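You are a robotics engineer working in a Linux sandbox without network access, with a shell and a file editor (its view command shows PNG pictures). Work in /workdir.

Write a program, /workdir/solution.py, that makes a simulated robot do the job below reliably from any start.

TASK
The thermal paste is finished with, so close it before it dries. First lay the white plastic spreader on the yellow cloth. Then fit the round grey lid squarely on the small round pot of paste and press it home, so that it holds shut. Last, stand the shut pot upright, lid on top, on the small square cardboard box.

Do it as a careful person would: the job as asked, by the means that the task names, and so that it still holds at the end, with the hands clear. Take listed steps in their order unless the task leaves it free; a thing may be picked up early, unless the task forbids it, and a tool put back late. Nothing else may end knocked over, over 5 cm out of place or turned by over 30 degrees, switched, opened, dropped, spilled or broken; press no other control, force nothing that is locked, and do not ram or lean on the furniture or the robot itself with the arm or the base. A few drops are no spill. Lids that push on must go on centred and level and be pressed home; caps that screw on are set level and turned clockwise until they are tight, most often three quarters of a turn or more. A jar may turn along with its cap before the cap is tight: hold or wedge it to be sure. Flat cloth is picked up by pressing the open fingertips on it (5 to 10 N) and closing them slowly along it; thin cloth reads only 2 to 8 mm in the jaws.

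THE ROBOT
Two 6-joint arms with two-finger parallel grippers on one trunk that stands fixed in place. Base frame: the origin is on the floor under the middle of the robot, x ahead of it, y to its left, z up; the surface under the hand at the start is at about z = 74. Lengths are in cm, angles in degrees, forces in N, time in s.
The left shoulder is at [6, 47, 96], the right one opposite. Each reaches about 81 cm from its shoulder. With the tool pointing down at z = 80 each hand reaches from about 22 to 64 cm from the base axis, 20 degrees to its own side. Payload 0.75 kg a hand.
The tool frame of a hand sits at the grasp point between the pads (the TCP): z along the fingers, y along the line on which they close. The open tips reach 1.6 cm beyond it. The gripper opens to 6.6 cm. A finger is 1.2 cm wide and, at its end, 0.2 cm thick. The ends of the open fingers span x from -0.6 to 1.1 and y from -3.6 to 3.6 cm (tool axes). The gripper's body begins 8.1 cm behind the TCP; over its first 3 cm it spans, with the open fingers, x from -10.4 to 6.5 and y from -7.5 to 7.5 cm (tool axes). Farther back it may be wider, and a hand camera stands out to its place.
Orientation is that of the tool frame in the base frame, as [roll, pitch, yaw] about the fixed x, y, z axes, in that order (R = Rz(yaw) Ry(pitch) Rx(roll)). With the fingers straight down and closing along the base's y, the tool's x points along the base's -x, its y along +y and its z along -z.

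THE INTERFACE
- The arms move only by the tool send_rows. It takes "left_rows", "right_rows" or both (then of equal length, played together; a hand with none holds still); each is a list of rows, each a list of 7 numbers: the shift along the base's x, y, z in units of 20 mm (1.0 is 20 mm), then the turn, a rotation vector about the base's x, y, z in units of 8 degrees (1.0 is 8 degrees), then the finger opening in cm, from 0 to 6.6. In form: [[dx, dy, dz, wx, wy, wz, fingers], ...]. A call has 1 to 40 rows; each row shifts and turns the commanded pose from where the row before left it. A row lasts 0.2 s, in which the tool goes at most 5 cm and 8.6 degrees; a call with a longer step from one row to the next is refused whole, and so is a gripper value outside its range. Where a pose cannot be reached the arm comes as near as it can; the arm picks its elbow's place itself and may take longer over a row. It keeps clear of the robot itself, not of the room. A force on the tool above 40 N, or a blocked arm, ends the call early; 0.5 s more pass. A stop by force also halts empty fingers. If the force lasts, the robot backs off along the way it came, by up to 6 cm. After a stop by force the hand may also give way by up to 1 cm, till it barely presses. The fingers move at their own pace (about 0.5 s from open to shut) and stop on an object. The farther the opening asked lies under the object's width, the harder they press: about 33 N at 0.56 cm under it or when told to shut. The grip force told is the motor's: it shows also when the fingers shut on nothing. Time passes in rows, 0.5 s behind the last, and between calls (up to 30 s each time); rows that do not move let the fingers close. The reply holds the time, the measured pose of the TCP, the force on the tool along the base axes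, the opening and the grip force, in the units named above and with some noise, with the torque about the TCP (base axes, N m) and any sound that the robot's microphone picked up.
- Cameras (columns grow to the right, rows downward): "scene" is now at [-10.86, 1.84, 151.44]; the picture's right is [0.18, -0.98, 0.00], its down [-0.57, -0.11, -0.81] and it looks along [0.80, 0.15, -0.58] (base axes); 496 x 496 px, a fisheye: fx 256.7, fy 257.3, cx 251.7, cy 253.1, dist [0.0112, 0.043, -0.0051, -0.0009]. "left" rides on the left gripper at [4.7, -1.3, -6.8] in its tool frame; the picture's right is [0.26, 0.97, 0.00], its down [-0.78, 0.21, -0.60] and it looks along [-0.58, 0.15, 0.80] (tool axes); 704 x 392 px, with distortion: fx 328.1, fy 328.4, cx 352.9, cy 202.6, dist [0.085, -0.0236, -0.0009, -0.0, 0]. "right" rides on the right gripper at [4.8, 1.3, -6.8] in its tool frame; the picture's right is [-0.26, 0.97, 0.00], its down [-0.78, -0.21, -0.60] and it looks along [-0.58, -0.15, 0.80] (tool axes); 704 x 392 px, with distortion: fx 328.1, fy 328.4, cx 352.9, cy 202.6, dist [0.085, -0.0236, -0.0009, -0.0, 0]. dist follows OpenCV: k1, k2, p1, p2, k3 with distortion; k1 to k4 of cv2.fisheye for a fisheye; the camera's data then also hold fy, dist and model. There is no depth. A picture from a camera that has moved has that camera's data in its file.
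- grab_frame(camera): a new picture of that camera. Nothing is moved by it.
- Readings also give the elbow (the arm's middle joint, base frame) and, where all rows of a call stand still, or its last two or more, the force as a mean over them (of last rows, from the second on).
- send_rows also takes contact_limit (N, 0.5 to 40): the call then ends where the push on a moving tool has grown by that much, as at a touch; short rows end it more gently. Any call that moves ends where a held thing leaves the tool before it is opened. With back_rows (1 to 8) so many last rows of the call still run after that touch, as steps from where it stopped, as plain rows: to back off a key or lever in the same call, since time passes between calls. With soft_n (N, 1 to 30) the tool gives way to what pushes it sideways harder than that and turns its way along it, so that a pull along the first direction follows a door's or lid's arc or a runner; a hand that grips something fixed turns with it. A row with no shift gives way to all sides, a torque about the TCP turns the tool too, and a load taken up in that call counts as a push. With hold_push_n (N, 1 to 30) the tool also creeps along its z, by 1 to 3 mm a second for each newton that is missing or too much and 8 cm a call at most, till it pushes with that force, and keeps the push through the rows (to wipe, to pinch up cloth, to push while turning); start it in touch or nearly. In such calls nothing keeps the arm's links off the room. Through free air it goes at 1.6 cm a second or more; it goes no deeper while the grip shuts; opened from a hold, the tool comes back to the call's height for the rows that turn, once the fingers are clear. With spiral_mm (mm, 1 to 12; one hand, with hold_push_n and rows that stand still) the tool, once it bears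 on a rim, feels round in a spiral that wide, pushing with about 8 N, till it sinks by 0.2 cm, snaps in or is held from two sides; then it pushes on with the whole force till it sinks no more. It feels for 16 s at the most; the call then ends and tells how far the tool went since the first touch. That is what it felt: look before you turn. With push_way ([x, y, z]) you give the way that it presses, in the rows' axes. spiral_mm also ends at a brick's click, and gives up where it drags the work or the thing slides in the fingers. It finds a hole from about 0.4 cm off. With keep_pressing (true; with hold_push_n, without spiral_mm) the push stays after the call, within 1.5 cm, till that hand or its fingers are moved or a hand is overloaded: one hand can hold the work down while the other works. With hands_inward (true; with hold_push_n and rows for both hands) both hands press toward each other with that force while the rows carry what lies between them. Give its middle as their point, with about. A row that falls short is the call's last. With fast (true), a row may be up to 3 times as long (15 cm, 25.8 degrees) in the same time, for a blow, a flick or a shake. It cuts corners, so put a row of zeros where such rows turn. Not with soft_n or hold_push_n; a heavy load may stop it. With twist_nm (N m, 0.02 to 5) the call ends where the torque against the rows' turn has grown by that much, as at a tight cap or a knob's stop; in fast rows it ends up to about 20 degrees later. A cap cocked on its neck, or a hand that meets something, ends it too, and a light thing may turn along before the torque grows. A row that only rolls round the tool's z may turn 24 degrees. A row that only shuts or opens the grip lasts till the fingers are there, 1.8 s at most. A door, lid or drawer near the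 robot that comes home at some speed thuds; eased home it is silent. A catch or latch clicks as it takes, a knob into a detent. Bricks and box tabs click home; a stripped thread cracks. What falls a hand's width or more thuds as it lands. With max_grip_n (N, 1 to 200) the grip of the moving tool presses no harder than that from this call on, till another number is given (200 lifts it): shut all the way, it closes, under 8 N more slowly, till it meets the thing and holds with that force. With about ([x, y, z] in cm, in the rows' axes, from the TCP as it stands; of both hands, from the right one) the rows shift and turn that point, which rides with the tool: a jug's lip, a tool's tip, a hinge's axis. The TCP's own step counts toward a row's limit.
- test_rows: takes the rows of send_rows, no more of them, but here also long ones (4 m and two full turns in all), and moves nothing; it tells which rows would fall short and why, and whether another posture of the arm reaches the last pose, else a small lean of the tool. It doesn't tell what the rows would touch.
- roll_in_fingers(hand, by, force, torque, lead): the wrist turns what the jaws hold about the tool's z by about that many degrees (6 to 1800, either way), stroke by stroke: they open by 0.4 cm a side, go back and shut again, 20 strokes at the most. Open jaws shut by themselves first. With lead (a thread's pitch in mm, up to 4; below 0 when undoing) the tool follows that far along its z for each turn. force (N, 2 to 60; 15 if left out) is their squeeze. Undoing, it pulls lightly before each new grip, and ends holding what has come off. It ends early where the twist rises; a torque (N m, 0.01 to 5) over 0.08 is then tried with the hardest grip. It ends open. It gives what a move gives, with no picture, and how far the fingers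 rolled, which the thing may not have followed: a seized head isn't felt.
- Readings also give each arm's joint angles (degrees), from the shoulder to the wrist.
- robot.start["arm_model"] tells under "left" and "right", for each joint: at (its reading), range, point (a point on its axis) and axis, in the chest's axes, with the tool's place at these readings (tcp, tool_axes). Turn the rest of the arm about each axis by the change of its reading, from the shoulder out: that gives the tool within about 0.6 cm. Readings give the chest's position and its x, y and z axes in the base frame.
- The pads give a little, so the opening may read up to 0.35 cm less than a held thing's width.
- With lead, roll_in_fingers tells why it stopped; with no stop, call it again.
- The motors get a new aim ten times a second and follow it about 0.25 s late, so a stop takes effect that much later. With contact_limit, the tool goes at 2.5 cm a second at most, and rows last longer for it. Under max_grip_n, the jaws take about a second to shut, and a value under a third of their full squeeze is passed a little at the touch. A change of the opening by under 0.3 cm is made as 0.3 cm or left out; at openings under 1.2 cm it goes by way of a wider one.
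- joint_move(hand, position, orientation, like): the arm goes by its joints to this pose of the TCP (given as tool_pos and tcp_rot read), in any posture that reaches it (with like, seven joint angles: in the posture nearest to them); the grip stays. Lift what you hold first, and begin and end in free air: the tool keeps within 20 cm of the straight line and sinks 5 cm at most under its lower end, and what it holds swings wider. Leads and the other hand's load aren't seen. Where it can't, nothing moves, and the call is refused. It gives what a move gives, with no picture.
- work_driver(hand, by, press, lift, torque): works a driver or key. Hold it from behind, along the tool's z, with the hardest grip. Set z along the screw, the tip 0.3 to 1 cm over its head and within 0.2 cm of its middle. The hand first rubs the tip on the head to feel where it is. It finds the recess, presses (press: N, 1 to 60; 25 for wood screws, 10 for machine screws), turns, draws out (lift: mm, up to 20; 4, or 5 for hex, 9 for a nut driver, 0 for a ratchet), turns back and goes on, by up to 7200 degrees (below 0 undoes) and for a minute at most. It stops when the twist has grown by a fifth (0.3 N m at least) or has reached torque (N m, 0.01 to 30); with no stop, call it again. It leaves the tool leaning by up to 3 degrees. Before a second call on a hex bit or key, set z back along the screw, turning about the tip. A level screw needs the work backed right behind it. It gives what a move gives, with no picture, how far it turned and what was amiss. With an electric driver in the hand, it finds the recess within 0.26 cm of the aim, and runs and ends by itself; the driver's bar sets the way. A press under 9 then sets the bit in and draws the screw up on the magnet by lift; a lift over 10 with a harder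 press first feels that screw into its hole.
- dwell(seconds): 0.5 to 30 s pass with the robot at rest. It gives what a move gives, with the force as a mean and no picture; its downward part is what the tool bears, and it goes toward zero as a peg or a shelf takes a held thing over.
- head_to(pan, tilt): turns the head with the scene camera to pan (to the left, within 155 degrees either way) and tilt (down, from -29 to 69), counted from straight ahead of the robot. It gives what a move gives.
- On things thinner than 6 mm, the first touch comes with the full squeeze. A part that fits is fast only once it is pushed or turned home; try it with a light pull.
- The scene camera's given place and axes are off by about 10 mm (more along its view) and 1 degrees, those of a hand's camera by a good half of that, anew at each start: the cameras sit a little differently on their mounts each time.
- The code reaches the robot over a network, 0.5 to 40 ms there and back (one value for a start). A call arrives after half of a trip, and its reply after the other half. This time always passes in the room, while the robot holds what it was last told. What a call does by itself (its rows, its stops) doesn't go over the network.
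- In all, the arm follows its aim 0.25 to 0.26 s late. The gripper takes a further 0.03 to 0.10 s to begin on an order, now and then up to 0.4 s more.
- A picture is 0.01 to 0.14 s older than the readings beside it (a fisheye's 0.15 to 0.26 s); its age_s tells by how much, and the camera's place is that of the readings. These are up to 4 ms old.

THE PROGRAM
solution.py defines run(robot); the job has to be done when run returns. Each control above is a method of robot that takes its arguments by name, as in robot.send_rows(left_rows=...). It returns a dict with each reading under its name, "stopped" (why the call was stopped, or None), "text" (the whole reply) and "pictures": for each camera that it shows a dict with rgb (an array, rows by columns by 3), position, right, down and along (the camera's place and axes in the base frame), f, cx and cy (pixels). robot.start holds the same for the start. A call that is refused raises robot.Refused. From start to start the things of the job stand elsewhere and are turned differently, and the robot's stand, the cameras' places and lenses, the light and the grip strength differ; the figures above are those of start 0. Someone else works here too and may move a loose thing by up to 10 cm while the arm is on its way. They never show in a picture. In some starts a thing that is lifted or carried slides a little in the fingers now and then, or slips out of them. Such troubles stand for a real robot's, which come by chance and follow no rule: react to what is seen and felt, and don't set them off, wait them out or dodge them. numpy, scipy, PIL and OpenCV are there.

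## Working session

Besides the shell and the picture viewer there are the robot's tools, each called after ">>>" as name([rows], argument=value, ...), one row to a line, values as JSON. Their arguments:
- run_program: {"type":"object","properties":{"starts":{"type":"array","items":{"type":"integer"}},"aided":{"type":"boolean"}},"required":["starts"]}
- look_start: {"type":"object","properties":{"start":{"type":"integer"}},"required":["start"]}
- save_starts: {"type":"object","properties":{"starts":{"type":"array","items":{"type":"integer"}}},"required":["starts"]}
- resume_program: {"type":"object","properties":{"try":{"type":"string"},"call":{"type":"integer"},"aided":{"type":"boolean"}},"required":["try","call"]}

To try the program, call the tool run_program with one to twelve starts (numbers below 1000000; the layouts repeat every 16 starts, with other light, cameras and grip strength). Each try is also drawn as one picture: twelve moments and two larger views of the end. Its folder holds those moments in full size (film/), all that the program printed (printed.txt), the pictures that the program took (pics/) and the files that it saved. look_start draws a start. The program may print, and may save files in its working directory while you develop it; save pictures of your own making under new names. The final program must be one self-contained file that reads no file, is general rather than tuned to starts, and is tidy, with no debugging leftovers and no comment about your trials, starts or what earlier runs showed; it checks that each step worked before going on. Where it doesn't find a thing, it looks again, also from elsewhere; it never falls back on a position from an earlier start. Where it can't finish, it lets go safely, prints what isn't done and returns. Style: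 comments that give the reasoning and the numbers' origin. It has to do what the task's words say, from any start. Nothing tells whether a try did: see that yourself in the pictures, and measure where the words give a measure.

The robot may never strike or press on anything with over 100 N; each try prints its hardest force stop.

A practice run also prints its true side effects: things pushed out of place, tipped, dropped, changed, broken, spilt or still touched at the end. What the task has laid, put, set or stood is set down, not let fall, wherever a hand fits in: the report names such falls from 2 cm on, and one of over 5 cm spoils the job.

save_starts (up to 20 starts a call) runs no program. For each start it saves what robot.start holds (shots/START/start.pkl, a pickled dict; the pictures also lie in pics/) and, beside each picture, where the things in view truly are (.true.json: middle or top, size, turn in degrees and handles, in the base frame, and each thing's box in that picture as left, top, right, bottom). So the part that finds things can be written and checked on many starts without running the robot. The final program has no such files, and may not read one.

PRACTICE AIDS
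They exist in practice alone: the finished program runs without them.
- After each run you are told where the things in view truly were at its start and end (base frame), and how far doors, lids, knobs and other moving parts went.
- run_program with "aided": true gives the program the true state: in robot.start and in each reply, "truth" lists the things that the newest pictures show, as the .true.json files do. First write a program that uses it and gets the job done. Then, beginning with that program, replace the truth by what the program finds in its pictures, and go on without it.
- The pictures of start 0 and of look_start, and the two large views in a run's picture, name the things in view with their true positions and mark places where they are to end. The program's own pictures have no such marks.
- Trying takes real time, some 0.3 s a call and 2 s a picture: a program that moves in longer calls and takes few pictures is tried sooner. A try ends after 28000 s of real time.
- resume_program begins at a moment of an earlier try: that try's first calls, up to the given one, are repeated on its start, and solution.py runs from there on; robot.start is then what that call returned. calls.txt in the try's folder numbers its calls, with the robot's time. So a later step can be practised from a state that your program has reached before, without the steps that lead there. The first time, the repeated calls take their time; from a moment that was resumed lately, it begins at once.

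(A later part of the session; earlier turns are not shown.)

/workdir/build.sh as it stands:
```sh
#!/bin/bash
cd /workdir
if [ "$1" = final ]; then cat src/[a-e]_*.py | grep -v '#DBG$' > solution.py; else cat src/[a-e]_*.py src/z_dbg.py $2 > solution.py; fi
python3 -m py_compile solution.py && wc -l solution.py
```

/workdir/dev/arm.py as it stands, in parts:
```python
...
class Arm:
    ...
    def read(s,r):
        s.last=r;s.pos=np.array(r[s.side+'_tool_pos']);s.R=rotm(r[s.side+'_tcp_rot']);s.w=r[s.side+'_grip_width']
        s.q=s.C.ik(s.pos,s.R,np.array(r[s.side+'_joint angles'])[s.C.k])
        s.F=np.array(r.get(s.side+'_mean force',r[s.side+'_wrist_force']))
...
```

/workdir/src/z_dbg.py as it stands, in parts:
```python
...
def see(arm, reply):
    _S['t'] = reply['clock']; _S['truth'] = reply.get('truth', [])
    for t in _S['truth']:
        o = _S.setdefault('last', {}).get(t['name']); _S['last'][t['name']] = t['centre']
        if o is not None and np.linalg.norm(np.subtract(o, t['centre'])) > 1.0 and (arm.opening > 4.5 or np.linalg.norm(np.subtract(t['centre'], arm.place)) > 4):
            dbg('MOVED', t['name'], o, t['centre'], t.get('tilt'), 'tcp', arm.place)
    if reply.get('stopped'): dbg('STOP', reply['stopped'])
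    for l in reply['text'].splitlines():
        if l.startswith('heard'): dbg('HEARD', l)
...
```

```bash
cd /workdir && python3 - <<'EOF'
p='/workdir/src/z_dbg.py'; s=open(p).read()
s=s.replace("        o = _S.setdefault","        if 'centre' not in t: continue\n        o = _S.setdefault")
open(p,'w').write(s)
EOF
./build.sh; grep -v "  pic\|File\|~~\|self\.\|step()" runs/012_start0/dbg.txt | cut -c1-230; echo; grep -v "  pic\|File\|~~\|self\.\|step()" runs/012_start3/dbg.txt | cut -c1-230
```

```text
1268 solution.py
    0 == prepare
    4 MOVED case screw [44.0, 46.9, 74.8] [44.0, 49.2, 74.8] 0 tcp [ 27.8   38.12 105.77]
    4 MOVED case screw [44.0, 49.2, 74.8] [46.0, 47.1, 74.8] 0 tcp [ 27.8   38.12 105.77]
    4 MOVED case screw [46.0, 47.1, 74.8] [46.0, 49.0, 74.8] 0 tcp [ 27.8   38.12 105.77]
    4 MOVED case screw [46.0, 49.0, 74.8] [48.0, 46.9, 74.8] 0 tcp [ 27.8   38.12 105.77]
    4 MOVED case screw [48.0, 46.9, 74.8] [48.0, 49.2, 74.8] 0 tcp [ 27.8   38.12 105.77]
    6 MOVED case screw [48.0, 49.2, 74.8] [44.0, 46.9, 74.8] 0 tcp [ 29.78 -49.85 104.47]
    6 MOVED case screw [44.0, 46.9, 74.8] [44.0, 49.2, 74.8] 0 tcp [ 29.78 -49.85 104.47]
    6 MOVED case screw [44.0, 49.2, 74.8] [46.0, 47.1, 74.8] 0 tcp [ 29.78 -49.85 104.47]
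    6 MOVED case screw [46.0, 47.1, 74.8] [46.0, 49.0, 74.8] 0 tcp [ 29.78 -49.85 104.47]
    6 MOVED case screw [46.0, 49.0, 74.8] [48.0, 46.9, 74.8] 0 tcp [ 29.78 -49.85 104.47]
    6 MOVED case screw [48.0, 46.9, 74.8] [48.0, 49.2, 74.8] 0 tcp [ 29.78 -49.85 104.47]
   12 MOVED case screw [48.0, 49.2, 74.8] [44.0, 46.9, 74.8] 0 tcp [27.89 -5.76 93.59]
   12 MOVED case screw [44.0, 46.9, 74.8] [44.0, 49.2, 74.8] 0 tcp [27.89 -5.76 93.59]
   12 MOVED case screw [44.0, 49.2, 74.8] [46.0, 47.1, 74.8] 0 tcp [27.89 -5.76 93.59]
   12 MOVED case screw [46.0, 47.1, 74.8] [46.0, 49.0, 74.8] 0 tcp [27.89 -5.76 93.59]
   12 MOVED case screw [46.0, 49.0, 74.8] [48.0, 46.9, 74.8] 0 tcp [27.89 -5.76 93.59]
   12 MOVED case screw [48.0, 46.9, 74.8] [48.0, 49.2, 74.8] 0 tcp [27.89 -5.76 93.59]
   12   saw cloth [31.5  -1.25 74.  ] yaw 0 slant 0.0 s 0.81 tilt [0. 0. 0.] Tcloth[30.5, -1.3, 74.1]
   12 choose [29.24 -5.08 79.02] [  7.97 -13.56  60.5 ] () room 10.00
   14 MOVED case screw [48.0, 49.2, 74.8] [44.0, 46.9, 74.8] 0 tcp [29.   -5.45 78.54]
   14 MOVED case screw [44.0, 46.9, 74.8] [44.0, 49.2, 74.8] 0 tcp [29.   -5.45 78.54]
   14 MOVED case screw [44.0, 49.2, 74.8] [46.0, 47.1, 74.8] 0 tcp [29.   -5.45 78.54]
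   14 MOVED case screw [46.0, 47.1, 74.8] [46.0, 49.0, 74.8] 0 tcp [29.   -5.45 78.54]
   14 MOVED case screw [46.0, 49.0, 74.8] [48.0, 46.9, 74.8] 0 tcp [29.   -5.45 78.54]
   14 MOVED case screw [48.0, 46.9, 74.8] [48.0, 49.2, 74.8] 0 tcp [29.   -5.45 78.54]
   16 MOVED case screw [48.0, 49.2, 74.8] [44.0, 46.9, 74.8] 0 tcp [28.97 -5.54 78.41]
   16 MOVED case screw [44.0, 46.9, 74.8] [44.0, 49.2, 74.8] 0 tcp [28.97 -5.54 78.41]
   16 MOVED case screw [44.0, 49.2, 74.8] [46.0, 47.1, 74.8] 0 tcp [28.97 -5.54 78.41]
   16 MOVED case screw [46.0, 47.1, 74.8] [46.0, 49.0, 74.8] 0 tcp [28.97 -5.54 78.41]
   16 MOVED case screw [46.0, 49.0, 74.8] [48.0, 46.9, 74.8] 0 tcp [28.97 -5.54 78.41]
   16 MOVED case screw [48.0, 46.9, 74.8] [48.0, 49.2, 74.8] 0 tcp [28.97 -5.54 78.41]
   18 MOVED case screw [48.0, 49.2, 74.8] [44.0, 46.9, 74.8] 0 tcp [28.94 -5.58 78.36]
   18 MOVED case screw [44.0, 46.9, 74.8] [44.0, 49.2, 74.8] 0 tcp [28.94 -5.58 78.36]
   18 MOVED case screw [44.0, 49.2, 74.8] [46.0, 47.1, 74.8] 0 tcp [28.94 -5.58 78.36]
   18 MOVED case screw [46.0, 47.1, 74.8] [46.0, 49.0, 74.8] 0 tcp [28.94 -5.58 78.36]
   18 MOVED case screw [46.0, 49.0, 74.8] [48.0, 46.9, 74.8] 0 tcp [28.94 -5.58 78.36]
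   18 MOVED case screw [48.0, 46.9, 74.8] [48.0, 49.2, 74.8] 0 tcp [28.94 -5.58 78.36]
   20 MOVED case screw [48.0, 49.2, 74.8] [44.0, 46.9, 74.8] 0 tcp [29.02 -5.65 78.32]
   20 MOVED case screw [44.0, 46.9, 74.8] [44.0, 49.2, 74.8] 0 tcp [29.02 -5.65 78.32]
   20 MOVED case screw [44.0, 49.2, 74.8] [46.0, 47.1, 74.8] 0 tcp [29.02 -5.65 78.32]
   20 MOVED case screw [46.0, 47.1, 74.8] [46.0, 49.0, 74.8] 0 tcp [29.02 -5.65 78.32]
   20 MOVED case screw [46.0, 49.0, 74.8] [48.0, 46.9, 74.8] 0 tcp [29.02 -5.65 78.32]
   20 MOVED case screw [48.0, 46.9, 74.8] [48.0, 49.2, 74.8] 0 tcp [29.02 -5.65 78.32]
   20 calib [-0.15  0.29  0.07  0.23  0.01  0.18] 1.00
   22 MOVED case screw [48.0, 49.2, 74.8] [44.0, 46.9, 74.8] 0 tcp [29.08 -5.69 88.92]
   22 MOVED case screw [44.0, 46.9, 74.8] [44.0, 49.2, 74.8] 0 tcp [29.08 -5.69 88.92]
   22 MOVED case screw [44.0, 49.2, 74.8] [46.0, 47.1, 74.8] 0 tcp [29.08 -5.69 88.92]
   22 MOVED case screw [46.0, 47.1, 74.8] [46.0, 49.0, 74.8] 0 tcp [29.08 -5.69 88.92]
   22 MOVED case screw [46.0, 49.0, 74.8] [48.0, 46.9, 74.8] 0 tcp [29.08 -5.69 88.92]
   22 MOVED case screw [48.0, 46.9, 74.8] [48.0, 49.2, 74.8] 0 tcp [29.08 -5.69 88.92]
   26 MOVED case screw [48.0, 49.2, 74.8] [44.0, 46.9, 74.8] 0 tcp [ 47.52 -36.82 103.65]
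   26 MOVED case screw [44.0, 46.9, 74.8] [44.0, 49.2, 74.8] 0 tcp [ 47.52 -36.82 103.65]
   26 MOVED case screw [44.0, 49.2, 74.8] [46.0, 47.1, 74.8] 0 tcp [ 47.52 -36.82 103.65]
   26 MOVED case screw [46.0, 47.1, 74.8] [46.0, 49.0, 74.8] 0 tcp [ 47.52 -36.82 103.65]
   26 MOVED case screw [46.0, 49.0, 74.8] [48.0, 46.9, 74.8] 0 tcp [ 47.52 -36.82 103.65]
   26 MOVED case screw [48.0, 46.9, 74.8] [48.0, 49.2, 74.8] 0 tcp [ 47.52 -36.82 103.65]
   26   saw box [ 53.03 -39.29  83.16] yaw -2 slant 0.0 s 0.91 tilt [0. 0. 0.] Tbox[52.4, -38.4, 78.5]0
   26 == take_spreader
   30 MOVED case screw [48.0, 49.2, 74.8] [44.0, 46.9, 74.8] 0 tcp [ 24.88 -15.1   85.24]
   30 MOVED case screw [44.0, 46.9, 74.8] [44.0, 49.2, 74.8] 0 tcp [ 24.88 -15.1   85.24]
   30 MOVED case screw [44.0, 49.2, 74.8] [46.0, 47.1, 74.8] 0 tcp [ 24.88 -15.1   85.24]
   30 MOVED case screw [46.0, 47.1, 74.8] [46.0, 49.0, 74.8] 0 tcp [ 24.88 -15.1   85.24]
   30 MOVED case screw [46.0, 49.0, 74.8] [48.0, 46.9, 74.8] 0 tcp [ 24.88 -15.1   85.24]
   30 MOVED case screw [48.0, 46.9, 74.8] [48.0, 49.2, 74.8] 0 tcp [ 24.88 -15.1   85.24]
   30   saw spreader [ 24.88 -14.29  74.17] yaw 119 slant 0.0 s 0.92 tilt [0. 0. 0.] Tspreader[24.3, -14.5, 74.2]0
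   30 choose [ 25.17 -14.81  75.47] [ 10.38  -6.12 118.63] ((0, 10, -0.6),) room 10.00
   34 MOVED case screw [48.0, 49.2, 74.8] [44.0, 46.9, 74.8] 0 tcp [ 25.01 -15.33  80.2 ]
   34 MOVED case screw [44.0, 46.9, 74.8] [44.0, 49.2, 74.8] 0 tcp [ 25.01 -15.33  80.2 ]
   34 MOVED case screw [44.0, 49.2, 74.8] [46.0, 47.1, 74.8] 0 tcp [ 25.01 -15.33  80.2 ]
   34 MOVED case screw [46.0, 47.1, 74.8] [46.0, 49.0, 74.8] 0 tcp [ 25.01 -15.33  80.2 ]
   34 MOVED case screw [46.0, 49.0, 74.8] [48.0, 46.9, 74.8] 0 tcp [ 25.01 -15.33  80.2 ]
   34 MOVED case screw [48.0, 46.9, 74.8] [48.0, 49.2, 74.8] 0 tcp [ 25.01 -15.33  80.2 ]
   34   saw spreader [ 24.3  -14.49  74.26] yaw 119 slant 0.0 s 0.97 tilt [0. 0. 0.] Tspreader[24.3, -14.5, 74.2]0
   36 MOVED case screw [48.0, 49.2, 74.8] [44.0, 46.9, 74.8] 0 tcp [ 24.9  -15.17  77.64]
   36 MOVED case screw [44.0, 46.9, 74.8] [44.0, 49.2, 74.8] 0 tcp [ 24.9  -15.17  77.64]
   36 MOVED case screw [44.0, 49.2, 74.8] [46.0, 47.1, 74.8] 0 tcp [ 24.9  -15.17  77.64]
   36 MOVED case screw [46.0, 47.1, 74.8] [46.0, 49.0, 74.8] 0 tcp [ 24.9  -15.17  77.64]
   36 MOVED case screw [46.0, 49.0, 74.8] [48.0, 46.9, 74.8] 0 tcp [ 24.9  -15.17  77.64]
   36 MOVED case screw [48.0, 46.9, 74.8] [48.0, 49.2, 74.8] 0 tcp [ 24.9  -15.17  77.64]
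   36   saw spreader [ 24.17 -14.54  74.38] yaw 119 slant 0.0 s 0.89 tilt [0. 0. 0.] Tspreader[24.3, -14.5, 74.2]0
   38 MOVED case screw [48.0, 49.2, 74.8] [44.0, 46.9, 74.8] 0 tcp [ 24.79 -15.23  77.51]
   38 MOVED case screw [44.0, 46.9, 74.8] [44.0, 49.2, 74.8] 0 tcp [ 24.79 -15.23  77.51]
   38 MOVED case screw [44.0, 49.2, 74.8] [46.0, 47.1, 74.8] 0 tcp [ 24.79 -15.23  77.51]
   38 MOVED case screw [46.0, 47.1, 74.8] [46.0, 49.0, 74.8] 0 tcp [ 24.79 -15.23  77.51]
   38 MOVED case screw [46.0, 49.0, 74.8] [48.0, 46.9, 74.8] 0 tcp [ 24.79 -15.23  77.51]
   38 MOVED case screw [48.0, 46.9, 74.8] [48.0, 49.2, 74.8] 0 tcp [ 24.79 -15.23  77.51]
   40 MOVED case screw [48.0, 49.2, 74.8] [44.0, 46.9, 74.8] 0 tcp [ 24.34 -15.    76.18]
   40 MOVED case screw [44.0, 46.9, 74.8] [44.0, 49.2, 74.8] 0 tcp [ 24.34 -15.    76.18]
   40 MOVED case screw [44.0, 49.2, 74.8] [46.0, 47.1, 74.8] 0 tcp [ 24.34 -15.    76.18]
   40 MOVED case screw [46.0, 47.1, 74.8] [46.0, 49.0, 74.8] 0 tcp [ 24.34 -15.    76.18]
   40 MOVED case screw [46.0, 49.0, 74.8] [48.0, 46.9, 74.8] 0 tcp [ 24.34 -15.    76.18]
   40 MOVED case screw [48.0, 46.9, 74.8] [48.0, 49.2, 74.8] 0 tcp [ 24.34 -15.    76.18]
   40    feel [-0.12  0.06  0.19] z 76.18 5.40
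   41 MOVED case screw [48.0, 49.2, 74.8] [44.0, 46.9, 74.8] 0 tcp [ 24.44 -14.96  75.99]
   41 MOVED case screw [44.0, 46.9, 74.8] [44.0, 49.2, 74.8] 0 tcp [ 24.44 -14.96  75.99]
   41 MOVED case screw [44.0, 49.2, 74.8] [46.0, 47.1, 74.8] 0 tcp [ 24.44 -14.96  75.99]
   41 MOVED case screw [46.0, 47.1, 74.8] [46.0, 49.0, 74.8] 0 tcp [ 24.44 -14.96  75.99]
   41 MOVED case screw [46.0, 49.0, 74.8] [48.0, 46.9, 74.8] 0 tcp [ 24.44 -14.96  75.99]
   41 MOVED case screw [48.0, 46.9, 74.8] [48.0, 49.2, 74.8] 0 tcp [ 24.44 -14.96  75.99]
   41    feel [-0.02  0.1   0.19] z 75.99 5.30
   42 MOVED case screw [48.0, 49.2, 74.8] [44.0, 46.9, 74.8] 0 tcp [ 24.43 -14.98  75.97]
   42 MOVED case screw [44.0, 46.9, 74.8] [44.0, 49.2, 74.8] 0 tcp [ 24.43 -14.98  75.97]
   42 MOVED case screw [44.0, 49.2, 74.8] [46.0, 47.1, 74.8] 0 tcp [ 24.43 -14.98  75.97]
   42 MOVED case screw [46.0, 47.1, 74.8] [46.0, 49.0, 74.8] 0 tcp [ 24.43 -14.98  75.97]
   42 MOVED case screw [46.0, 49.0, 74.8] [48.0, 46.9, 74.8] 0 tcp [ 24.43 -14.98  75.97]
   42 MOVED case screw [48.0, 46.9, 74.8] [48.0, 49.2, 74.8] 0 tcp [ 24.43 -14.98  75.97]
   42    feel [-0.03  0.08  0.36] z 75.97 4.20
   43 MOVED case screw [48.0, 49.2, 74.8] [44.0, 46.9, 74.8] 0 tcp [ 24.42 -15.01  75.95]
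   43 MOVED case screw [44.0, 46.9, 74.8] [44.0, 49.2, 74.8] 0 tcp [ 24.42 -15.01  75.95]
   43 MOVED case screw [44.0, 49.2, 74.8] [46.0, 47.1, 74.8] 0 tcp [ 24.42 -15.01  75.95]
   43 MOVED case screw [46.0, 47.1, 74.8] [46.0, 49.0, 74.8] 0 tcp [ 24.42 -15.01  75.95]
   43 MOVED case screw [46.0, 49.0, 74.8] [48.0, 46.9, 74.8] 0 tcp [ 24.42 -15.01  75.95]
   43 MOVED case screw [48.0, 46.9, 74.8] [48.0, 49.2, 74.8] 0 tcp [ 24.42 -15.01  75.95]
   43    feel [-0.04  0.05  0.53] z 75.95 5.10
   44 MOVED case screw [48.0, 49.2, 74.8] [44.0, 46.9, 74.8] 0 tcp [ 24.12 -15.24  75.98]
   44 MOVED case screw [44.0, 46.9, 74.8] [44.0, 49.2, 74.8] 0 tcp [ 24.12 -15.24  75.98]
   44 MOVED case screw [44.0, 49.2, 74.8] [46.0, 47.1, 74.8] 0 tcp [ 24.12 -15.24  75.98]
   44 MOVED case screw [46.0, 47.1, 74.8] [46.0, 49.0, 74.8] 0 tcp [ 24.12 -15.24  75.98]
   44 MOVED case screw [46.0, 49.0, 74.8] [48.0, 46.9, 74.8] 0 tcp [ 24.12 -15.24  75.98]
   44 MOVED case screw [48.0, 46.9, 74.8] [48.0, 49.2, 74.8] 0 tcp [ 24.12 -15.24  75.98]
   46 MOVED case screw [48.0, 49.2, 74.8] [44.0, 46.9, 74.8] 0 tcp [ 24.14 -15.19  76.05]
   46 MOVED case screw [44.0, 46.9, 74.8] [44.0, 49.2, 74.8] 0 tcp [ 24.14 -15.19  76.05]
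   46 MOVED case screw [44.0, 49.2, 74.8] [46.0, 47.1, 74.8] 0 tcp [ 24.14 -15.19  76.05]
   46 MOVED case screw [46.0, 47.1, 74.8] [46.0, 49.0, 74.8] 0 tcp [ 24.14 -15.19  76.05]
   46 MOVED case screw [46.0, 49.0, 74.8] [48.0, 46.9, 74.8] 0 tcp [ 24.14 -15.19  76.05]
   46 MOVED case screw [48.0, 46.9, 74.8] [48.0, 49.2, 74.8] 0 tcp [ 24.14 -15.19  76.05]
   46  gripped spreader 0.66 [ 24.14 -15.19  76.05] Tspreader[23.9, -14.6, 74.3]0
   47 MOVED case screw [48.0, 49.2, 74.8] [44.0, 46.9, 74.8] 0 tcp [ 23.93 -15.04  79.02]
   47 MOVED case screw [44.0, 46.9, 74.8] [44.0, 49.2, 74.8] 0 tcp [ 23.93 -15.04  79.02]
   47 MOVED case screw [44.0, 49.2, 74.8] [46.0, 47.1, 74.8] 0 tcp [ 23.93 -15.04  79.02]
   47 MOVED case screw [46.0, 47.1, 74.8] [46.0, 49.0, 74.8] 0 tcp [ 23.93 -15.04  79.02]
   47 MOVED case screw [46.0, 49.0, 74.8] [48.0, 46.9, 74.8] 0 tcp [ 23.93 -15.04  79.02]
   47 MOVED case screw [48.0, 46.9, 74.8] [48.0, 49.2, 74.8] 0 tcp [ 23.93 -15.04  79.02]
   47 == lay_spreader
   48 MOVED case screw [48.0, 49.2, 74.8] [44.0, 46.9, 74.8] 0 tcp [ 23.89 -14.99  79.7 ]
   48 MOVED case screw [44.0, 46.9, 74.8] [44.0, 49.2, 74.8] 0 tcp [ 23.89 -14.99  79.7 ]
   48 MOVED case screw [44.0, 49.2, 74.8] [46.0, 47.1, 74.8] 0 tcp [ 23.89 -14.99  79.7 ]
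   48 MOVED case screw [46.0, 47.1, 74.8] [46.0, 49.0, 74.8] 0 tcp [ 23.89 -14.99  79.7 ]
   48 MOVED case screw [46.0, 49.0, 74.8] [48.0, 46.9, 74.8] 0 tcp [ 23.89 -14.99  79.7 ]
   48 MOVED case screw [48.0, 46.9, 74.8] [48.0, 49.2, 74.8] 0 tcp [ 23.89 -14.99  79.7 ]
   50 MOVED case screw [48.0, 49.2, 74.8] [44.0, 46.9, 74.8] 0 tcp [27.83 -7.03 81.94]
   50 MOVED case screw [44.0, 46.9, 74.8] [44.0, 49.2, 74.8] 0 tcp [27.83 -7.03 81.94]
   50 MOVED case screw [44.0, 49.2, 74.8] [46.0, 47.1, 74.8] 0 tcp [27.83 -7.03 81.94]
   50 MOVED case screw [46.0, 47.1, 74.8] [46.0, 49.0, 74.8] 0 tcp [27.83 -7.03 81.94]
   50 MOVED case screw [46.0, 49.0, 74.8] [48.0, 46.9, 74.8] 0 tcp [27.83 -7.03 81.94]
   50 MOVED case screw [48.0, 46.9, 74.8] [48.0, 49.2, 74.8] 0 tcp [27.83 -7.03 81.94]
   50   saw cloth [30.3 -0.6 74. ] yaw 0 slant 0.0 s 0.34 tilt [0. 0. 0.] Tcloth[30.5, -1.3, 74.1]
   50 choose [30.3 -0.6 75.8] [ 5.44 -8.99 62.19] () room 10.00
   52 MOVED case screw [48.0, 49.2, 74.8] [44.0, 46.9, 74.8] 0 tcp [30.35 -0.95 79.12]
   52 MOVED case screw [44.0, 46.9, 74.8] [44.0, 49.2, 74.8] 0 tcp [30.35 -0.95 79.12]
   52 MOVED case screw [44.0, 49.2, 74.8] [46.0, 47.1, 74.8] 0 tcp [30.35 -0.95 79.12]
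   52 MOVED case screw [46.0, 47.1, 74.8] [46.0, 49.0, 74.8] 0 tcp [30.35 -0.95 79.12]
   52 MOVED case screw [46.0, 49.0, 74.8] [48.0, 46.9, 74.8] 0 tcp [30.35 -0.95 79.12]
   52 MOVED case screw [48.0, 46.9, 74.8] [48.0, 49.2, 74.8] 0 tcp [30.35 -0.95 79.12]
   53 MOVED case screw [48.0, 49.2, 74.8] [44.0, 46.9, 74.8] 0 tcp [30.4  -0.34 77.74]
   53 MOVED case screw [44.0, 46.9, 74.8] [44.0, 49.2, 74.8] 0 tcp [30.4  -0.34 77.74]
   53 MOVED case screw [44.0, 49.2, 74.8] [46.0, 47.1, 74.8] 0 tcp [30.4  -0.34 77.74]
   53 MOVED case screw [46.0, 47.1, 74.8] [46.0, 49.0, 74.8] 0 tcp [30.4  -0.34 77.74]
   53 MOVED case screw [46.0, 49.0, 74.8] [48.0, 46.9, 74.8] 0 tcp [30.4  -0.34 77.74]
   53 MOVED case screw [48.0, 46.9, 74.8] [48.0, 49.2, 74.8] 0 tcp [30.4  -0.34 77.74]
   54 MOVED case screw [48.0, 49.2, 74.8] [44.0, 46.9, 74.8] 0 tcp [30.3  -0.27 76.26]
   54 MOVED case screw [44.0, 46.9, 74.8] [44.0, 49.2, 74.8] 0 tcp [30.3  -0.27 76.26]
   54 MOVED case screw [44.0, 49.2, 74.8] [46.0, 47.1, 74.8] 0 tcp [30.3  -0.27 76.26]
   54 MOVED case screw [46.0, 47.1, 74.8] [46.0, 49.0, 74.8] 0 tcp [30.3  -0.27 76.26]
   54 MOVED case screw [46.0, 49.0, 74.8] [48.0, 46.9, 74.8] 0 tcp [30.3  -0.27 76.26]
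   54 MOVED case screw [48.0, 46.9, 74.8] [48.0, 49.2, 74.8] 0 tcp [30.3  -0.27 76.26]
   54    feel [0.   0.33 0.15] z 76.26 3.70
   55 MOVED case screw [48.0, 49.2, 74.8] [44.0, 46.9, 74.8] 0 tcp [30.18 -0.44 76.07]
   55 MOVED case screw [44.0, 46.9, 74.8] [44.0, 49.2, 74.8] 0 tcp [30.18 -0.44 76.07]
   55 MOVED case screw [44.0, 49.2, 74.8] [46.0, 47.1, 74.8] 0 tcp [30.18 -0.44 76.07]
   55 MOVED case screw [46.0, 47.1, 74.8] [46.0, 49.0, 74.8] 0 tcp [30.18 -0.44 76.07]
   55 MOVED case screw [46.0, 49.0, 74.8] [48.0, 46.9, 74.8] 0 tcp [30.18 -0.44 76.07]
   55 MOVED case screw [48.0, 46.9, 74.8] [48.0, 49.2, 74.8] 0 tcp [30.18 -0.44 76.07]
< truncated lines 176-330 >
... case screw [44.0, 46.9, 74.8] [44.0, 49.2, 74.8] 0 tcp [ 33.86 -22.23  79.1 ]
   88 MOVED case screw [44.0, 49.2, 74.8] [46.0, 47.1, 74.8] 0 tcp [ 33.86 -22.23  79.1 ]
   88 MOVED case screw [46.0, 47.1, 74.8] [46.0, 49.0, 74.8] 0 tcp [ 33.86 -22.23  79.1 ]
   88 MOVED case screw [46.0, 49.0, 74.8] [48.0, 46.9, 74.8] 0 tcp [ 33.86 -22.23  79.1 ]
   88 MOVED case screw [48.0, 46.9, 74.8] [48.0, 49.2, 74.8] 0 tcp [ 33.86 -22.23  79.1 ]
   88    inch [-0.2  -0.27 -0.29] -> [-0.16  0.02 -0.02]
   89 MOVED case screw [48.0, 49.2, 74.8] [44.0, 46.9, 74.8] 0 tcp [ 33.85 -22.4   79.1 ]
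   89 MOVED case screw [44.0, 46.9, 74.8] [44.0, 49.2, 74.8] 0 tcp [ 33.85 -22.4   79.1 ]
   89 MOVED case screw [44.0, 49.2, 74.8] [46.0, 47.1, 74.8] 0 tcp [ 33.85 -22.4   79.1 ]
   89 MOVED case screw [46.0, 47.1, 74.8] [46.0, 49.0, 74.8] 0 tcp [ 33.85 -22.4   79.1 ]
   89 MOVED case screw [46.0, 49.0, 74.8] [48.0, 46.9, 74.8] 0 tcp [ 33.85 -22.4   79.1 ]
   89 MOVED case screw [48.0, 46.9, 74.8] [48.0, 49.2, 74.8] 0 tcp [ 33.85 -22.4   79.1 ]
   89    inch [-0.16  0.02 -0.02] -> [-0.15  0.19 -0.02]
   90 MOVED case screw [48.0, 49.2, 74.8] [44.0, 46.9, 74.8] 0 tcp [ 33.82 -22.34  79.12]
   90 MOVED case screw [44.0, 46.9, 74.8] [44.0, 49.2, 74.8] 0 tcp [ 33.82 -22.34  79.12]
   90 MOVED case screw [44.0, 49.2, 74.8] [46.0, 47.1, 74.8] 0 tcp [ 33.82 -22.34  79.12]
   90 MOVED case screw [46.0, 47.1, 74.8] [46.0, 49.0, 74.8] 0 tcp [ 33.82 -22.34  79.12]
   90 MOVED case screw [46.0, 49.0, 74.8] [48.0, 46.9, 74.8] 0 tcp [ 33.82 -22.34  79.12]
   90 MOVED case screw [48.0, 46.9, 74.8] [48.0, 49.2, 74.8] 0 tcp [ 33.82 -22.34  79.12]
   90    inch [-0.15  0.19 -0.02] -> [-0.12  0.13 -0.04]
   91 MOVED case screw [48.0, 49.2, 74.8] [44.0, 46.9, 74.8] 0 tcp [ 33.77 -22.26  79.13]
   91 MOVED case screw [44.0, 46.9, 74.8] [44.0, 49.2, 74.8] 0 tcp [ 33.77 -22.26  79.13]
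   91 MOVED case screw [44.0, 49.2, 74.8] [46.0, 47.1, 74.8] 0 tcp [ 33.77 -22.26  79.13]
   91 MOVED case screw [46.0, 47.1, 74.8] [46.0, 49.0, 74.8] 0 tcp [ 33.77 -22.26  79.13]
   91 MOVED case screw [46.0, 49.0, 74.8] [48.0, 46.9, 74.8] 0 tcp [ 33.77 -22.26  79.13]
   91 MOVED case screw [48.0, 46.9, 74.8] [48.0, 49.2, 74.8] 0 tcp [ 33.77 -22.26  79.13]
   91    inch [-0.12  0.13 -0.04] -> [-0.07  0.05 -0.05]
   92 MOVED case screw [48.0, 49.2, 74.8] [44.0, 46.9, 74.8] 0 tcp [ 33.73 -22.18  79.11]
   92 MOVED case screw [44.0, 46.9, 74.8] [44.0, 49.2, 74.8] 0 tcp [ 33.73 -22.18  79.11]
   92 MOVED case screw [44.0, 49.2, 74.8] [46.0, 47.1, 74.8] 0 tcp [ 33.73 -22.18  79.11]
   92 MOVED case screw [46.0, 47.1, 74.8] [46.0, 49.0, 74.8] 0 tcp [ 33.73 -22.18  79.11]
   92 MOVED case screw [46.0, 49.0, 74.8] [48.0, 46.9, 74.8] 0 tcp [ 33.73 -22.18  79.11]
   92 MOVED case screw [48.0, 46.9, 74.8] [48.0, 49.2, 74.8] 0 tcp [ 33.73 -22.18  79.11]
   92    inch [-0.07  0.05 -0.05] -> [-0.03 -0.03 -0.03]
   92   held lid [-0.54  0.06  1.86] normal [0.08 0.12 0.99] s 0.53 60 w 4.17 Tlid[33.5, -22.6, 77.7]13
   92   pot below [ 33.66 -22.2   76.06] s 0.75 73 lid off [ 0.07 -0.02  0.18] tilt [-2.13  8.16  0.  ] Tpot[33.4, -22.6, 74.9]0 Tlid[33.5, -22.6, 77.7]13
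   93 MOVED case screw [48.0, 49.2, 74.8] [44.0, 46.9, 74.8] 0 tcp [ 33.76 -22.3   78.88]
   93 MOVED case screw [44.0, 46.9, 74.8] [44.0, 49.2, 74.8] 0 tcp [ 33.76 -22.3   78.88]
   93 MOVED case screw [44.0, 49.2, 74.8] [46.0, 47.1, 74.8] 0 tcp [ 33.76 -22.3   78.88]
   93 MOVED case screw [46.0, 47.1, 74.8] [46.0, 49.0, 74.8] 0 tcp [ 33.76 -22.3   78.88]
   93 MOVED case screw [46.0, 49.0, 74.8] [48.0, 46.9, 74.8] 0 tcp [ 33.76 -22.3   78.88]
   93 MOVED case screw [48.0, 46.9, 74.8] [48.0, 49.2, 74.8] 0 tcp [ 33.76 -22.3   78.88]
   93    inch [-0.06 -0.09 -0.3 ] -> [-0.09  0.03 -0.07]
   94 MOVED case screw [48.0, 49.2, 74.8] [44.0, 46.9, 74.8] 0 tcp [ 33.69 -22.24  78.51]
   94 MOVED case screw [44.0, 46.9, 74.8] [44.0, 49.2, 74.8] 0 tcp [ 33.69 -22.24  78.51]
   94 MOVED case screw [44.0, 49.2, 74.8] [46.0, 47.1, 74.8] 0 tcp [ 33.69 -22.24  78.51]
   94 MOVED case screw [46.0, 47.1, 74.8] [46.0, 49.0, 74.8] 0 tcp [ 33.69 -22.24  78.51]
   94 MOVED case screw [46.0, 49.0, 74.8] [48.0, 46.9, 74.8] 0 tcp [ 33.69 -22.24  78.51]
   94 MOVED case screw [48.0, 46.9, 74.8] [48.0, 49.2, 74.8] 0 tcp [ 33.69 -22.24  78.51]
   94    inch [-0.09  0.03 -0.3 ] -> [-0.02 -0.03  0.07]
   94   held lid [-0.77  0.09  2.21] normal [0.04 0.14 0.99] s 0.46 63 w 4.17 Tlid[33.4, -22.7, 77.1]13
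   94   pot below [ 33.68 -22.17  76.03] s 0.63 57 lid off [-0.02 -0.05 -0.36] tilt [-2.78  8.48  0.  ] Tpot[33.4, -22.6, 74.9]0 Tlid[33.4, -22.7, 77.1]13
   95 MOVED case screw [48.0, 49.2, 74.8] [44.0, 46.9, 74.8] 0 tcp [ 33.21 -22.92  78.51]
   95 MOVED case screw [44.0, 46.9, 74.8] [44.0, 49.2, 74.8] 0 tcp [ 33.21 -22.92  78.51]
   95 MOVED case screw [44.0, 49.2, 74.8] [46.0, 47.1, 74.8] 0 tcp [ 33.21 -22.92  78.51]
   95 MOVED case screw [46.0, 47.1, 74.8] [46.0, 49.0, 74.8] 0 tcp [ 33.21 -22.92  78.51]
   95 MOVED case screw [46.0, 49.0, 74.8] [48.0, 46.9, 74.8] 0 tcp [ 33.21 -22.92  78.51]
   95 MOVED case screw [48.0, 46.9, 74.8] [48.0, 49.2, 74.8] 0 tcp [ 33.21 -22.92  78.51]
   95    inch [-0.62 -0.55  0.  ] -> [-0.14  0.13  0.  ]
   95   held lid [0.19 0.06 1.51] normal [0.13 0.23 0.96] s 0.40 58 w 4.17 Tlid[32.9, -23.4, 77.1]16
   95   pot below [ 33.63 -22.24  76.06] s 1.00 15 lid off [-0.86 -0.25 -0.42] tilt [-3.39 10.83  0.  ] Tpot[33.4, -22.6, 74.9]0 Tlid[32.9, -23.4, 77.1]16
   97 MOVED lid of the paste pot [32.9, -23.4, 77.1] [31.7, -23.8, 75.5] 34 tcp [ 33.18 -22.87  78.5 ]
   97 MOVED case screw [48.0, 49.2, 74.8] [44.0, 46.9, 74.8] 0 tcp [ 33.18 -22.87  78.5 ]
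   97 MOVED case screw [44.0, 46.9, 74.8] [44.0, 49.2, 74.8] 0 tcp [ 33.18 -22.87  78.5 ]
   97 MOVED case screw [44.0, 49.2, 74.8] [46.0, 47.1, 74.8] 0 tcp [ 33.18 -22.87  78.5 ]
   97 MOVED case screw [46.0, 47.1, 74.8] [46.0, 49.0, 74.8] 0 tcp [ 33.18 -22.87  78.5 ]
   97 MOVED case screw [46.0, 49.0, 74.8] [48.0, 46.9, 74.8] 0 tcp [ 33.18 -22.87  78.5 ]
   97 MOVED case screw [48.0, 46.9, 74.8] [48.0, 49.2, 74.8] 0 tcp [ 33.18 -22.87  78.5 ]
   99 MOVED case screw [48.0, 49.2, 74.8] [44.0, 46.9, 74.8] 0 tcp [ 33.19 -22.89  81.18]
   99 MOVED case screw [44.0, 46.9, 74.8] [44.0, 49.2, 74.8] 0 tcp [ 33.19 -22.89  81.18]
   99 MOVED case screw [44.0, 49.2, 74.8] [46.0, 47.1, 74.8] 0 tcp [ 33.19 -22.89  81.18]
   99 MOVED case screw [46.0, 47.1, 74.8] [46.0, 49.0, 74.8] 0 tcp [ 33.19 -22.89  81.18]
   99 MOVED case screw [46.0, 49.0, 74.8] [48.0, 46.9, 74.8] 0 tcp [ 33.19 -22.89  81.18]
   99 MOVED case screw [48.0, 46.9, 74.8] [48.0, 49.2, 74.8] 0 tcp [ 33.19 -22.89  81.18]
   99 released Tpot[33.4, -22.6, 74.9]0 Tlid[31.7, -23.8, 75.5]34
   99 == tend_pot
  100 MOVED case screw [48.0, 49.2, 74.8] [44.0, 46.9, 74.8] 0 tcp [ 31.23 -23.74  87.52]
  100 MOVED case screw [44.0, 46.9, 74.8] [44.0, 49.2, 74.8] 0 tcp [ 31.23 -23.74  87.52]
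  100 MOVED case screw [44.0, 49.2, 74.8] [46.0, 47.1, 74.8] 0 tcp [ 31.23 -23.74  87.52]
  100 MOVED case screw [46.0, 47.1, 74.8] [46.0, 49.0, 74.8] 0 tcp [ 31.23 -23.74  87.52]
  100 MOVED case screw [46.0, 49.0, 74.8] [48.0, 46.9, 74.8] 0 tcp [ 31.23 -23.74  87.52]
  100 MOVED case screw [48.0, 46.9, 74.8] [48.0, 49.2, 74.8] 0 tcp [ 31.23 -23.74  87.52]
  100   saw shut [ 32.2  -23.57  75.93] yaw 0 slant 8.0 s 0.94 tilt [ 1.23  0.66 -0.01] Tshut[31.7, -23.8, 75.5]34
  100 choose [ 32.07 -23.73  76.91] [ 3.65 -9.55 41.69] (10,) room 6.85
  102 MOVED case screw [48.0, 49.2, 74.8] [44.0, 46.9, 74.8] 0 tcp [ 31.92 -24.33  80.14]
  102 MOVED case screw [44.0, 46.9, 74.8] [44.0, 49.2, 74.8] 0 tcp [ 31.92 -24.33  80.14]
  102 MOVED case screw [44.0, 49.2, 74.8] [46.0, 47.1, 74.8] 0 tcp [ 31.92 -24.33  80.14]
  102 MOVED case screw [46.0, 47.1, 74.8] [46.0, 49.0, 74.8] 0 tcp [ 31.92 -24.33  80.14]
  102 MOVED case screw [46.0, 49.0, 74.8] [48.0, 46.9, 74.8] 0 tcp [ 31.92 -24.33  80.14]
  102 MOVED case screw [48.0, 46.9, 74.8] [48.0, 49.2, 74.8] 0 tcp [ 31.92 -24.33  80.14]
  102   saw shut [ 31.8  -23.41  75.92] yaw 0 slant 24.1 s 0.97 tilt [ 1.23  0.66 -0.01] Tshut[31.7, -23.8, 75.5]34
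  103 MOVED case screw [48.0, 49.2, 74.8] [44.0, 46.9, 74.8] 0 tcp [ 31.53 -23.45  77.79]
  103 MOVED case screw [44.0, 46.9, 74.8] [44.0, 49.2, 74.8] 0 tcp [ 31.53 -23.45  77.79]
  103 MOVED case screw [44.0, 49.2, 74.8] [46.0, 47.1, 74.8] 0 tcp [ 31.53 -23.45  77.79]
  103 MOVED case screw [46.0, 47.1, 74.8] [46.0, 49.0, 74.8] 0 tcp [ 31.53 -23.45  77.79]
  103 MOVED case screw [46.0, 49.0, 74.8] [48.0, 46.9, 74.8] 0 tcp [ 31.53 -23.45  77.79]
  103 MOVED case screw [48.0, 46.9, 74.8] [48.0, 49.2, 74.8] 0 tcp [ 31.53 -23.45  77.79]
  103   saw shut [ 31.74 -23.38  75.83] yaw 0 slant 34.2 s 0.97 tilt [ 1.23  0.66 -0.01] Tshut[31.7, -23.8, 75.5]34
  105 MOVED case screw [48.0, 49.2, 74.8] [44.0, 46.9, 74.8] 0 tcp [ 31.69 -23.48  77.3 ]
  105 MOVED case screw [44.0, 46.9, 74.8] [44.0, 49.2, 74.8] 0 tcp [ 31.69 -23.48  77.3 ]
  105 MOVED case screw [44.0, 49.2, 74.8] [46.0, 47.1, 74.8] 0 tcp [ 31.69 -23.48  77.3 ]
  105 MOVED case screw [46.0, 47.1, 74.8] [46.0, 49.0, 74.8] 0 tcp [ 31.69 -23.48  77.3 ]
  105 MOVED case screw [46.0, 49.0, 74.8] [48.0, 46.9, 74.8] 0 tcp [ 31.69 -23.48  77.3 ]
  105 MOVED case screw [48.0, 46.9, 74.8] [48.0, 49.2, 74.8] 0 tcp [ 31.69 -23.48  77.3 ]
  106 MOVED case screw [48.0, 49.2, 74.8] [44.0, 46.9, 74.8] 0 tcp [ 31.77 -23.47  76.85]
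  106 MOVED case screw [44.0, 46.9, 74.8] [44.0, 49.2, 74.8] 0 tcp [ 31.77 -23.47  76.85]
  106 MOVED case screw [44.0, 49.2, 74.8] [46.0, 47.1, 74.8] 0 tcp [ 31.77 -23.47  76.85]
  106 MOVED case screw [46.0, 47.1, 74.8] [46.0, 49.0, 74.8] 0 tcp [ 31.77 -23.47  76.85]
  106 MOVED case screw [46.0, 49.0, 74.8] [48.0, 46.9, 74.8] 0 tcp [ 31.77 -23.47  76.85]
  106 MOVED case screw [48.0, 46.9, 74.8] [48.0, 49.2, 74.8] 0 tcp [ 31.77 -23.47  76.85]
  107 MOVED case screw [48.0, 49.2, 74.8] [44.0, 46.9, 74.8] 0 tcp [ 31.77 -23.45  76.86]
  107 MOVED case screw [44.0, 46.9, 74.8] [44.0, 49.2, 74.8] 0 tcp [ 31.77 -23.45  76.86]
  107 MOVED case screw [44.0, 49.2, 74.8] [46.0, 47.1, 74.8] 0 tcp [ 31.77 -23.45  76.86]
  107 MOVED case screw [46.0, 47.1, 74.8] [46.0, 49.0, 74.8] 0 tcp [ 31.77 -23.45  76.86]
  107 MOVED case screw [46.0, 49.0, 74.8] [48.0, 46.9, 74.8] 0 tcp [ 31.77 -23.45  76.86]
  107 MOVED case screw [48.0, 46.9, 74.8] [48.0, 49.2, 74.8] 0 tcp [ 31.77 -23.45  76.86]
  108 MOVED case screw [48.0, 49.2, 74.8] [44.0, 46.9, 74.8] 0 tcp [ 31.85 -23.48  76.88]
  108 MOVED case screw [44.0, 46.9, 74.8] [44.0, 49.2, 74.8] 0 tcp [ 31.85 -23.48  76.88]
  108 MOVED case screw [44.0, 49.2, 74.8] [46.0, 47.1, 74.8] 0 tcp [ 31.85 -23.48  76.88]
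  108 MOVED case screw [46.0, 47.1, 74.8] [46.0, 49.0, 74.8] 0 tcp [ 31.85 -23.48  76.88]
  108 MOVED case screw [46.0, 49.0, 74.8] [48.0, 46.9, 74.8] 0 tcp [ 31.85 -23.48  76.88]
  108 MOVED case screw [48.0, 46.9, 74.8] [48.0, 49.2, 74.8] 0 tcp [ 31.85 -23.48  76.88]
  108  gripped shut 4.22 [ 31.85 -23.48  76.88] Tshut[31.9, -24.0, 75.6]36
  110 MOVED case screw [48.0, 49.2, 74.8] [44.0, 46.9, 74.8] 0 tcp [ 32.04 -23.05  79.1 ]
  110 MOVED case screw [44.0, 46.9, 74.8] [44.0, 49.2, 74.8] 0 tcp [ 32.04 -23.05  79.1 ]
  110 MOVED case screw [44.0, 49.2, 74.8] [46.0, 47.1, 74.8] 0 tcp [ 32.04 -23.05  79.1 ]
  110 MOVED case screw [46.0, 47.1, 74.8] [46.0, 49.0, 74.8] 0 tcp [ 32.04 -23.05  79.1 ]
  110 MOVED case screw [46.0, 49.0, 74.8] [48.0, 46.9, 74.8] 0 tcp [ 32.04 -23.05  79.1 ]
  110 MOVED case screw [48.0, 46.9, 74.8] [48.0, 49.2, 74.8] 0 tcp [ 32.04 -23.05  79.1 ]
  110   held lid [0.17 0.   0.95] normal [-0.43 -0.4   0.81] s 1.00 57 w 4.22 Tlid[32.1, -23.5, 77.8]36
  110   left behind? [ 31.36 -23.32  75.43] 0.15 103 Tpot[33.5, -22.6, 74.9]0 Tlid[32.1, -23.5, 77.8]36
  110 == stand_pot
  110 choose [ 53.59 -39.2   86.1 ] [-2.34 25.46  9.18] () room 10.00
  114 Traceback (most recent call last):
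    try: _run(robot)
    see(self, reply)  #DBG
    o = _S.setdefault('last', {}).get(t['name']); _S['last'][t['name']] = t['centre']
                                                                          ~^^^^^^^^^^
KeyError: 'centre'


    0 == prepare
   12   saw cloth [41.17  0.08 74.  ] yaw 0 slant 0.0 s 0.94 tilt [0. 0. 0.] Tcloth[40.5, -1.3, 74.1]
   12 choose [38.42 -3.41 79.02] [  6.97 -13.9   52.93] () room 10.00
   14 MOVED case screw [56.0, 47.1, 74.8] [54.0, 49.2, 74.8] 0 tcp [38.14 -3.53 87.99]
   14 MOVED case screw [54.0, 49.2, 74.8] [56.0, 47.1, 74.8] 0 tcp [38.14 -3.53 87.99]
   15 MOVED case screw [56.0, 47.1, 74.8] [54.0, 49.2, 74.8] 0 tcp [38.32 -3.65 79.01]
   15 MOVED case screw [54.0, 49.2, 74.8] [56.0, 47.1, 74.8] 0 tcp [38.32 -3.65 79.01]
   17 MOVED case screw [56.0, 47.1, 74.8] [54.0, 49.2, 74.8] 0 tcp [38.34 -3.77 78.82]
   17 MOVED case screw [54.0, 49.2, 74.8] [56.0, 47.1, 74.8] 0 tcp [38.34 -3.77 78.82]
   21 calib [-0.5   0.24 -0.01 -0.19  0.32 -0.31] 1.00
   27   saw box [ 58.42 -30.76  83.37] yaw 63 slant 0.0 s 0.98 tilt [0. 0. 0.] Tbox[57.6, -31.4, 78.5]0
   27 == take_spreader
   31   saw spreader [ 35.   -20.6   74.45] yaw 115 slant 0.0 s 0.81 tilt [0. 0. 0.] Tspreader[34.7, -21.6, 74.2]0
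   31 choose [ 35.26 -21.14  75.75] [ 10.06  -6.37 115.02] ((0, 10, -0.6),) room 7.83
   35   saw spreader [ 34.73 -20.84  74.45] yaw 115 slant 0.0 s 1.00 tilt [0. 0. 0.] Tspreader[34.7, -21.6, 74.2]0
   37   saw spreader [ 34.67 -21.04  74.51] yaw 115 slant 0.0 s 1.00 tilt [0. 0. 0.] Tspreader[34.7, -21.6, 74.2]0
   40    feel [-0.05  0.01  0.08] z 76.20 5.70
   42    feel [-0.05 -0.04  0.06] z 75.99 5.20
   42    feel [-0.05 -0.04  0.14] z 75.88 9.10
   43    feel [-0.02 -0.03  0.31] z 75.86 13.70
   44    feel [0.12 0.02 0.49] z 75.85 16.20
   47  gripped spreader 0.69 [ 34.95 -21.63  75.92] Tspreader[34.7, -21.6, 74.3]0
   49 == lay_spreader
   52   saw cloth [40.5  0.  74. ] yaw 84 slant 0.0 s 0.34 tilt [0. 0. 0.] Tcloth[40.5, -1.3, 74.1]
   52 choose [40.5  0.  75.8] [ 4.69 -9.26 53.58] () room 10.00
   57    feel [-0.3  -0.41  0.02] z 76.13 7.00
   58    feel [0.12 0.08 0.24] z 76.16 6.30
   59    feel [0.12 0.11 0.42] z 76.15 5.50
   67   saw spreader [40.97  1.17 74.79] yaw 54 slant 0.0 s 0.94 tilt [0. 0. 0.] Tspreader[40.7, -0.2, 74.4]0
   67 around 1.00 18 Tcloth[39.9, -1.0, 74.1]
   67 == tend_pot
   71 MOVED case screw [56.0, 47.1, 74.8] [56.0, 49.0, 74.8] 0 tcp [ 43.76 -26.5   86.25]
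   71   saw pot [ 45.23 -24.91  76.28] yaw 0 slant 0.0 s 0.97 tilt [-0.78  0.53  0.  ] Tpot[44.9, -25.5, 74.9]0
   72 MOVED case screw [56.0, 49.0, 74.8] [56.0, 47.1, 74.8] 0 tcp [ 44.71 -25.35  81.77]
   72   saw pot [ 45.15 -24.92  76.33] yaw 0 slant 0.0 s 0.97 tilt [-0.78  0.47 -0.  ] Tpot[44.9, -25.5, 74.9]0
   74 Traceback (most recent call last):
    try: _run(robot)
    see(self, reply)  #DBG
    o = _S.setdefault('last', {}).get(t['name']); _S['last'][t['name']] = t['centre']
                                                                          ~^^^^^^^^^^
KeyError: 'centre'
```

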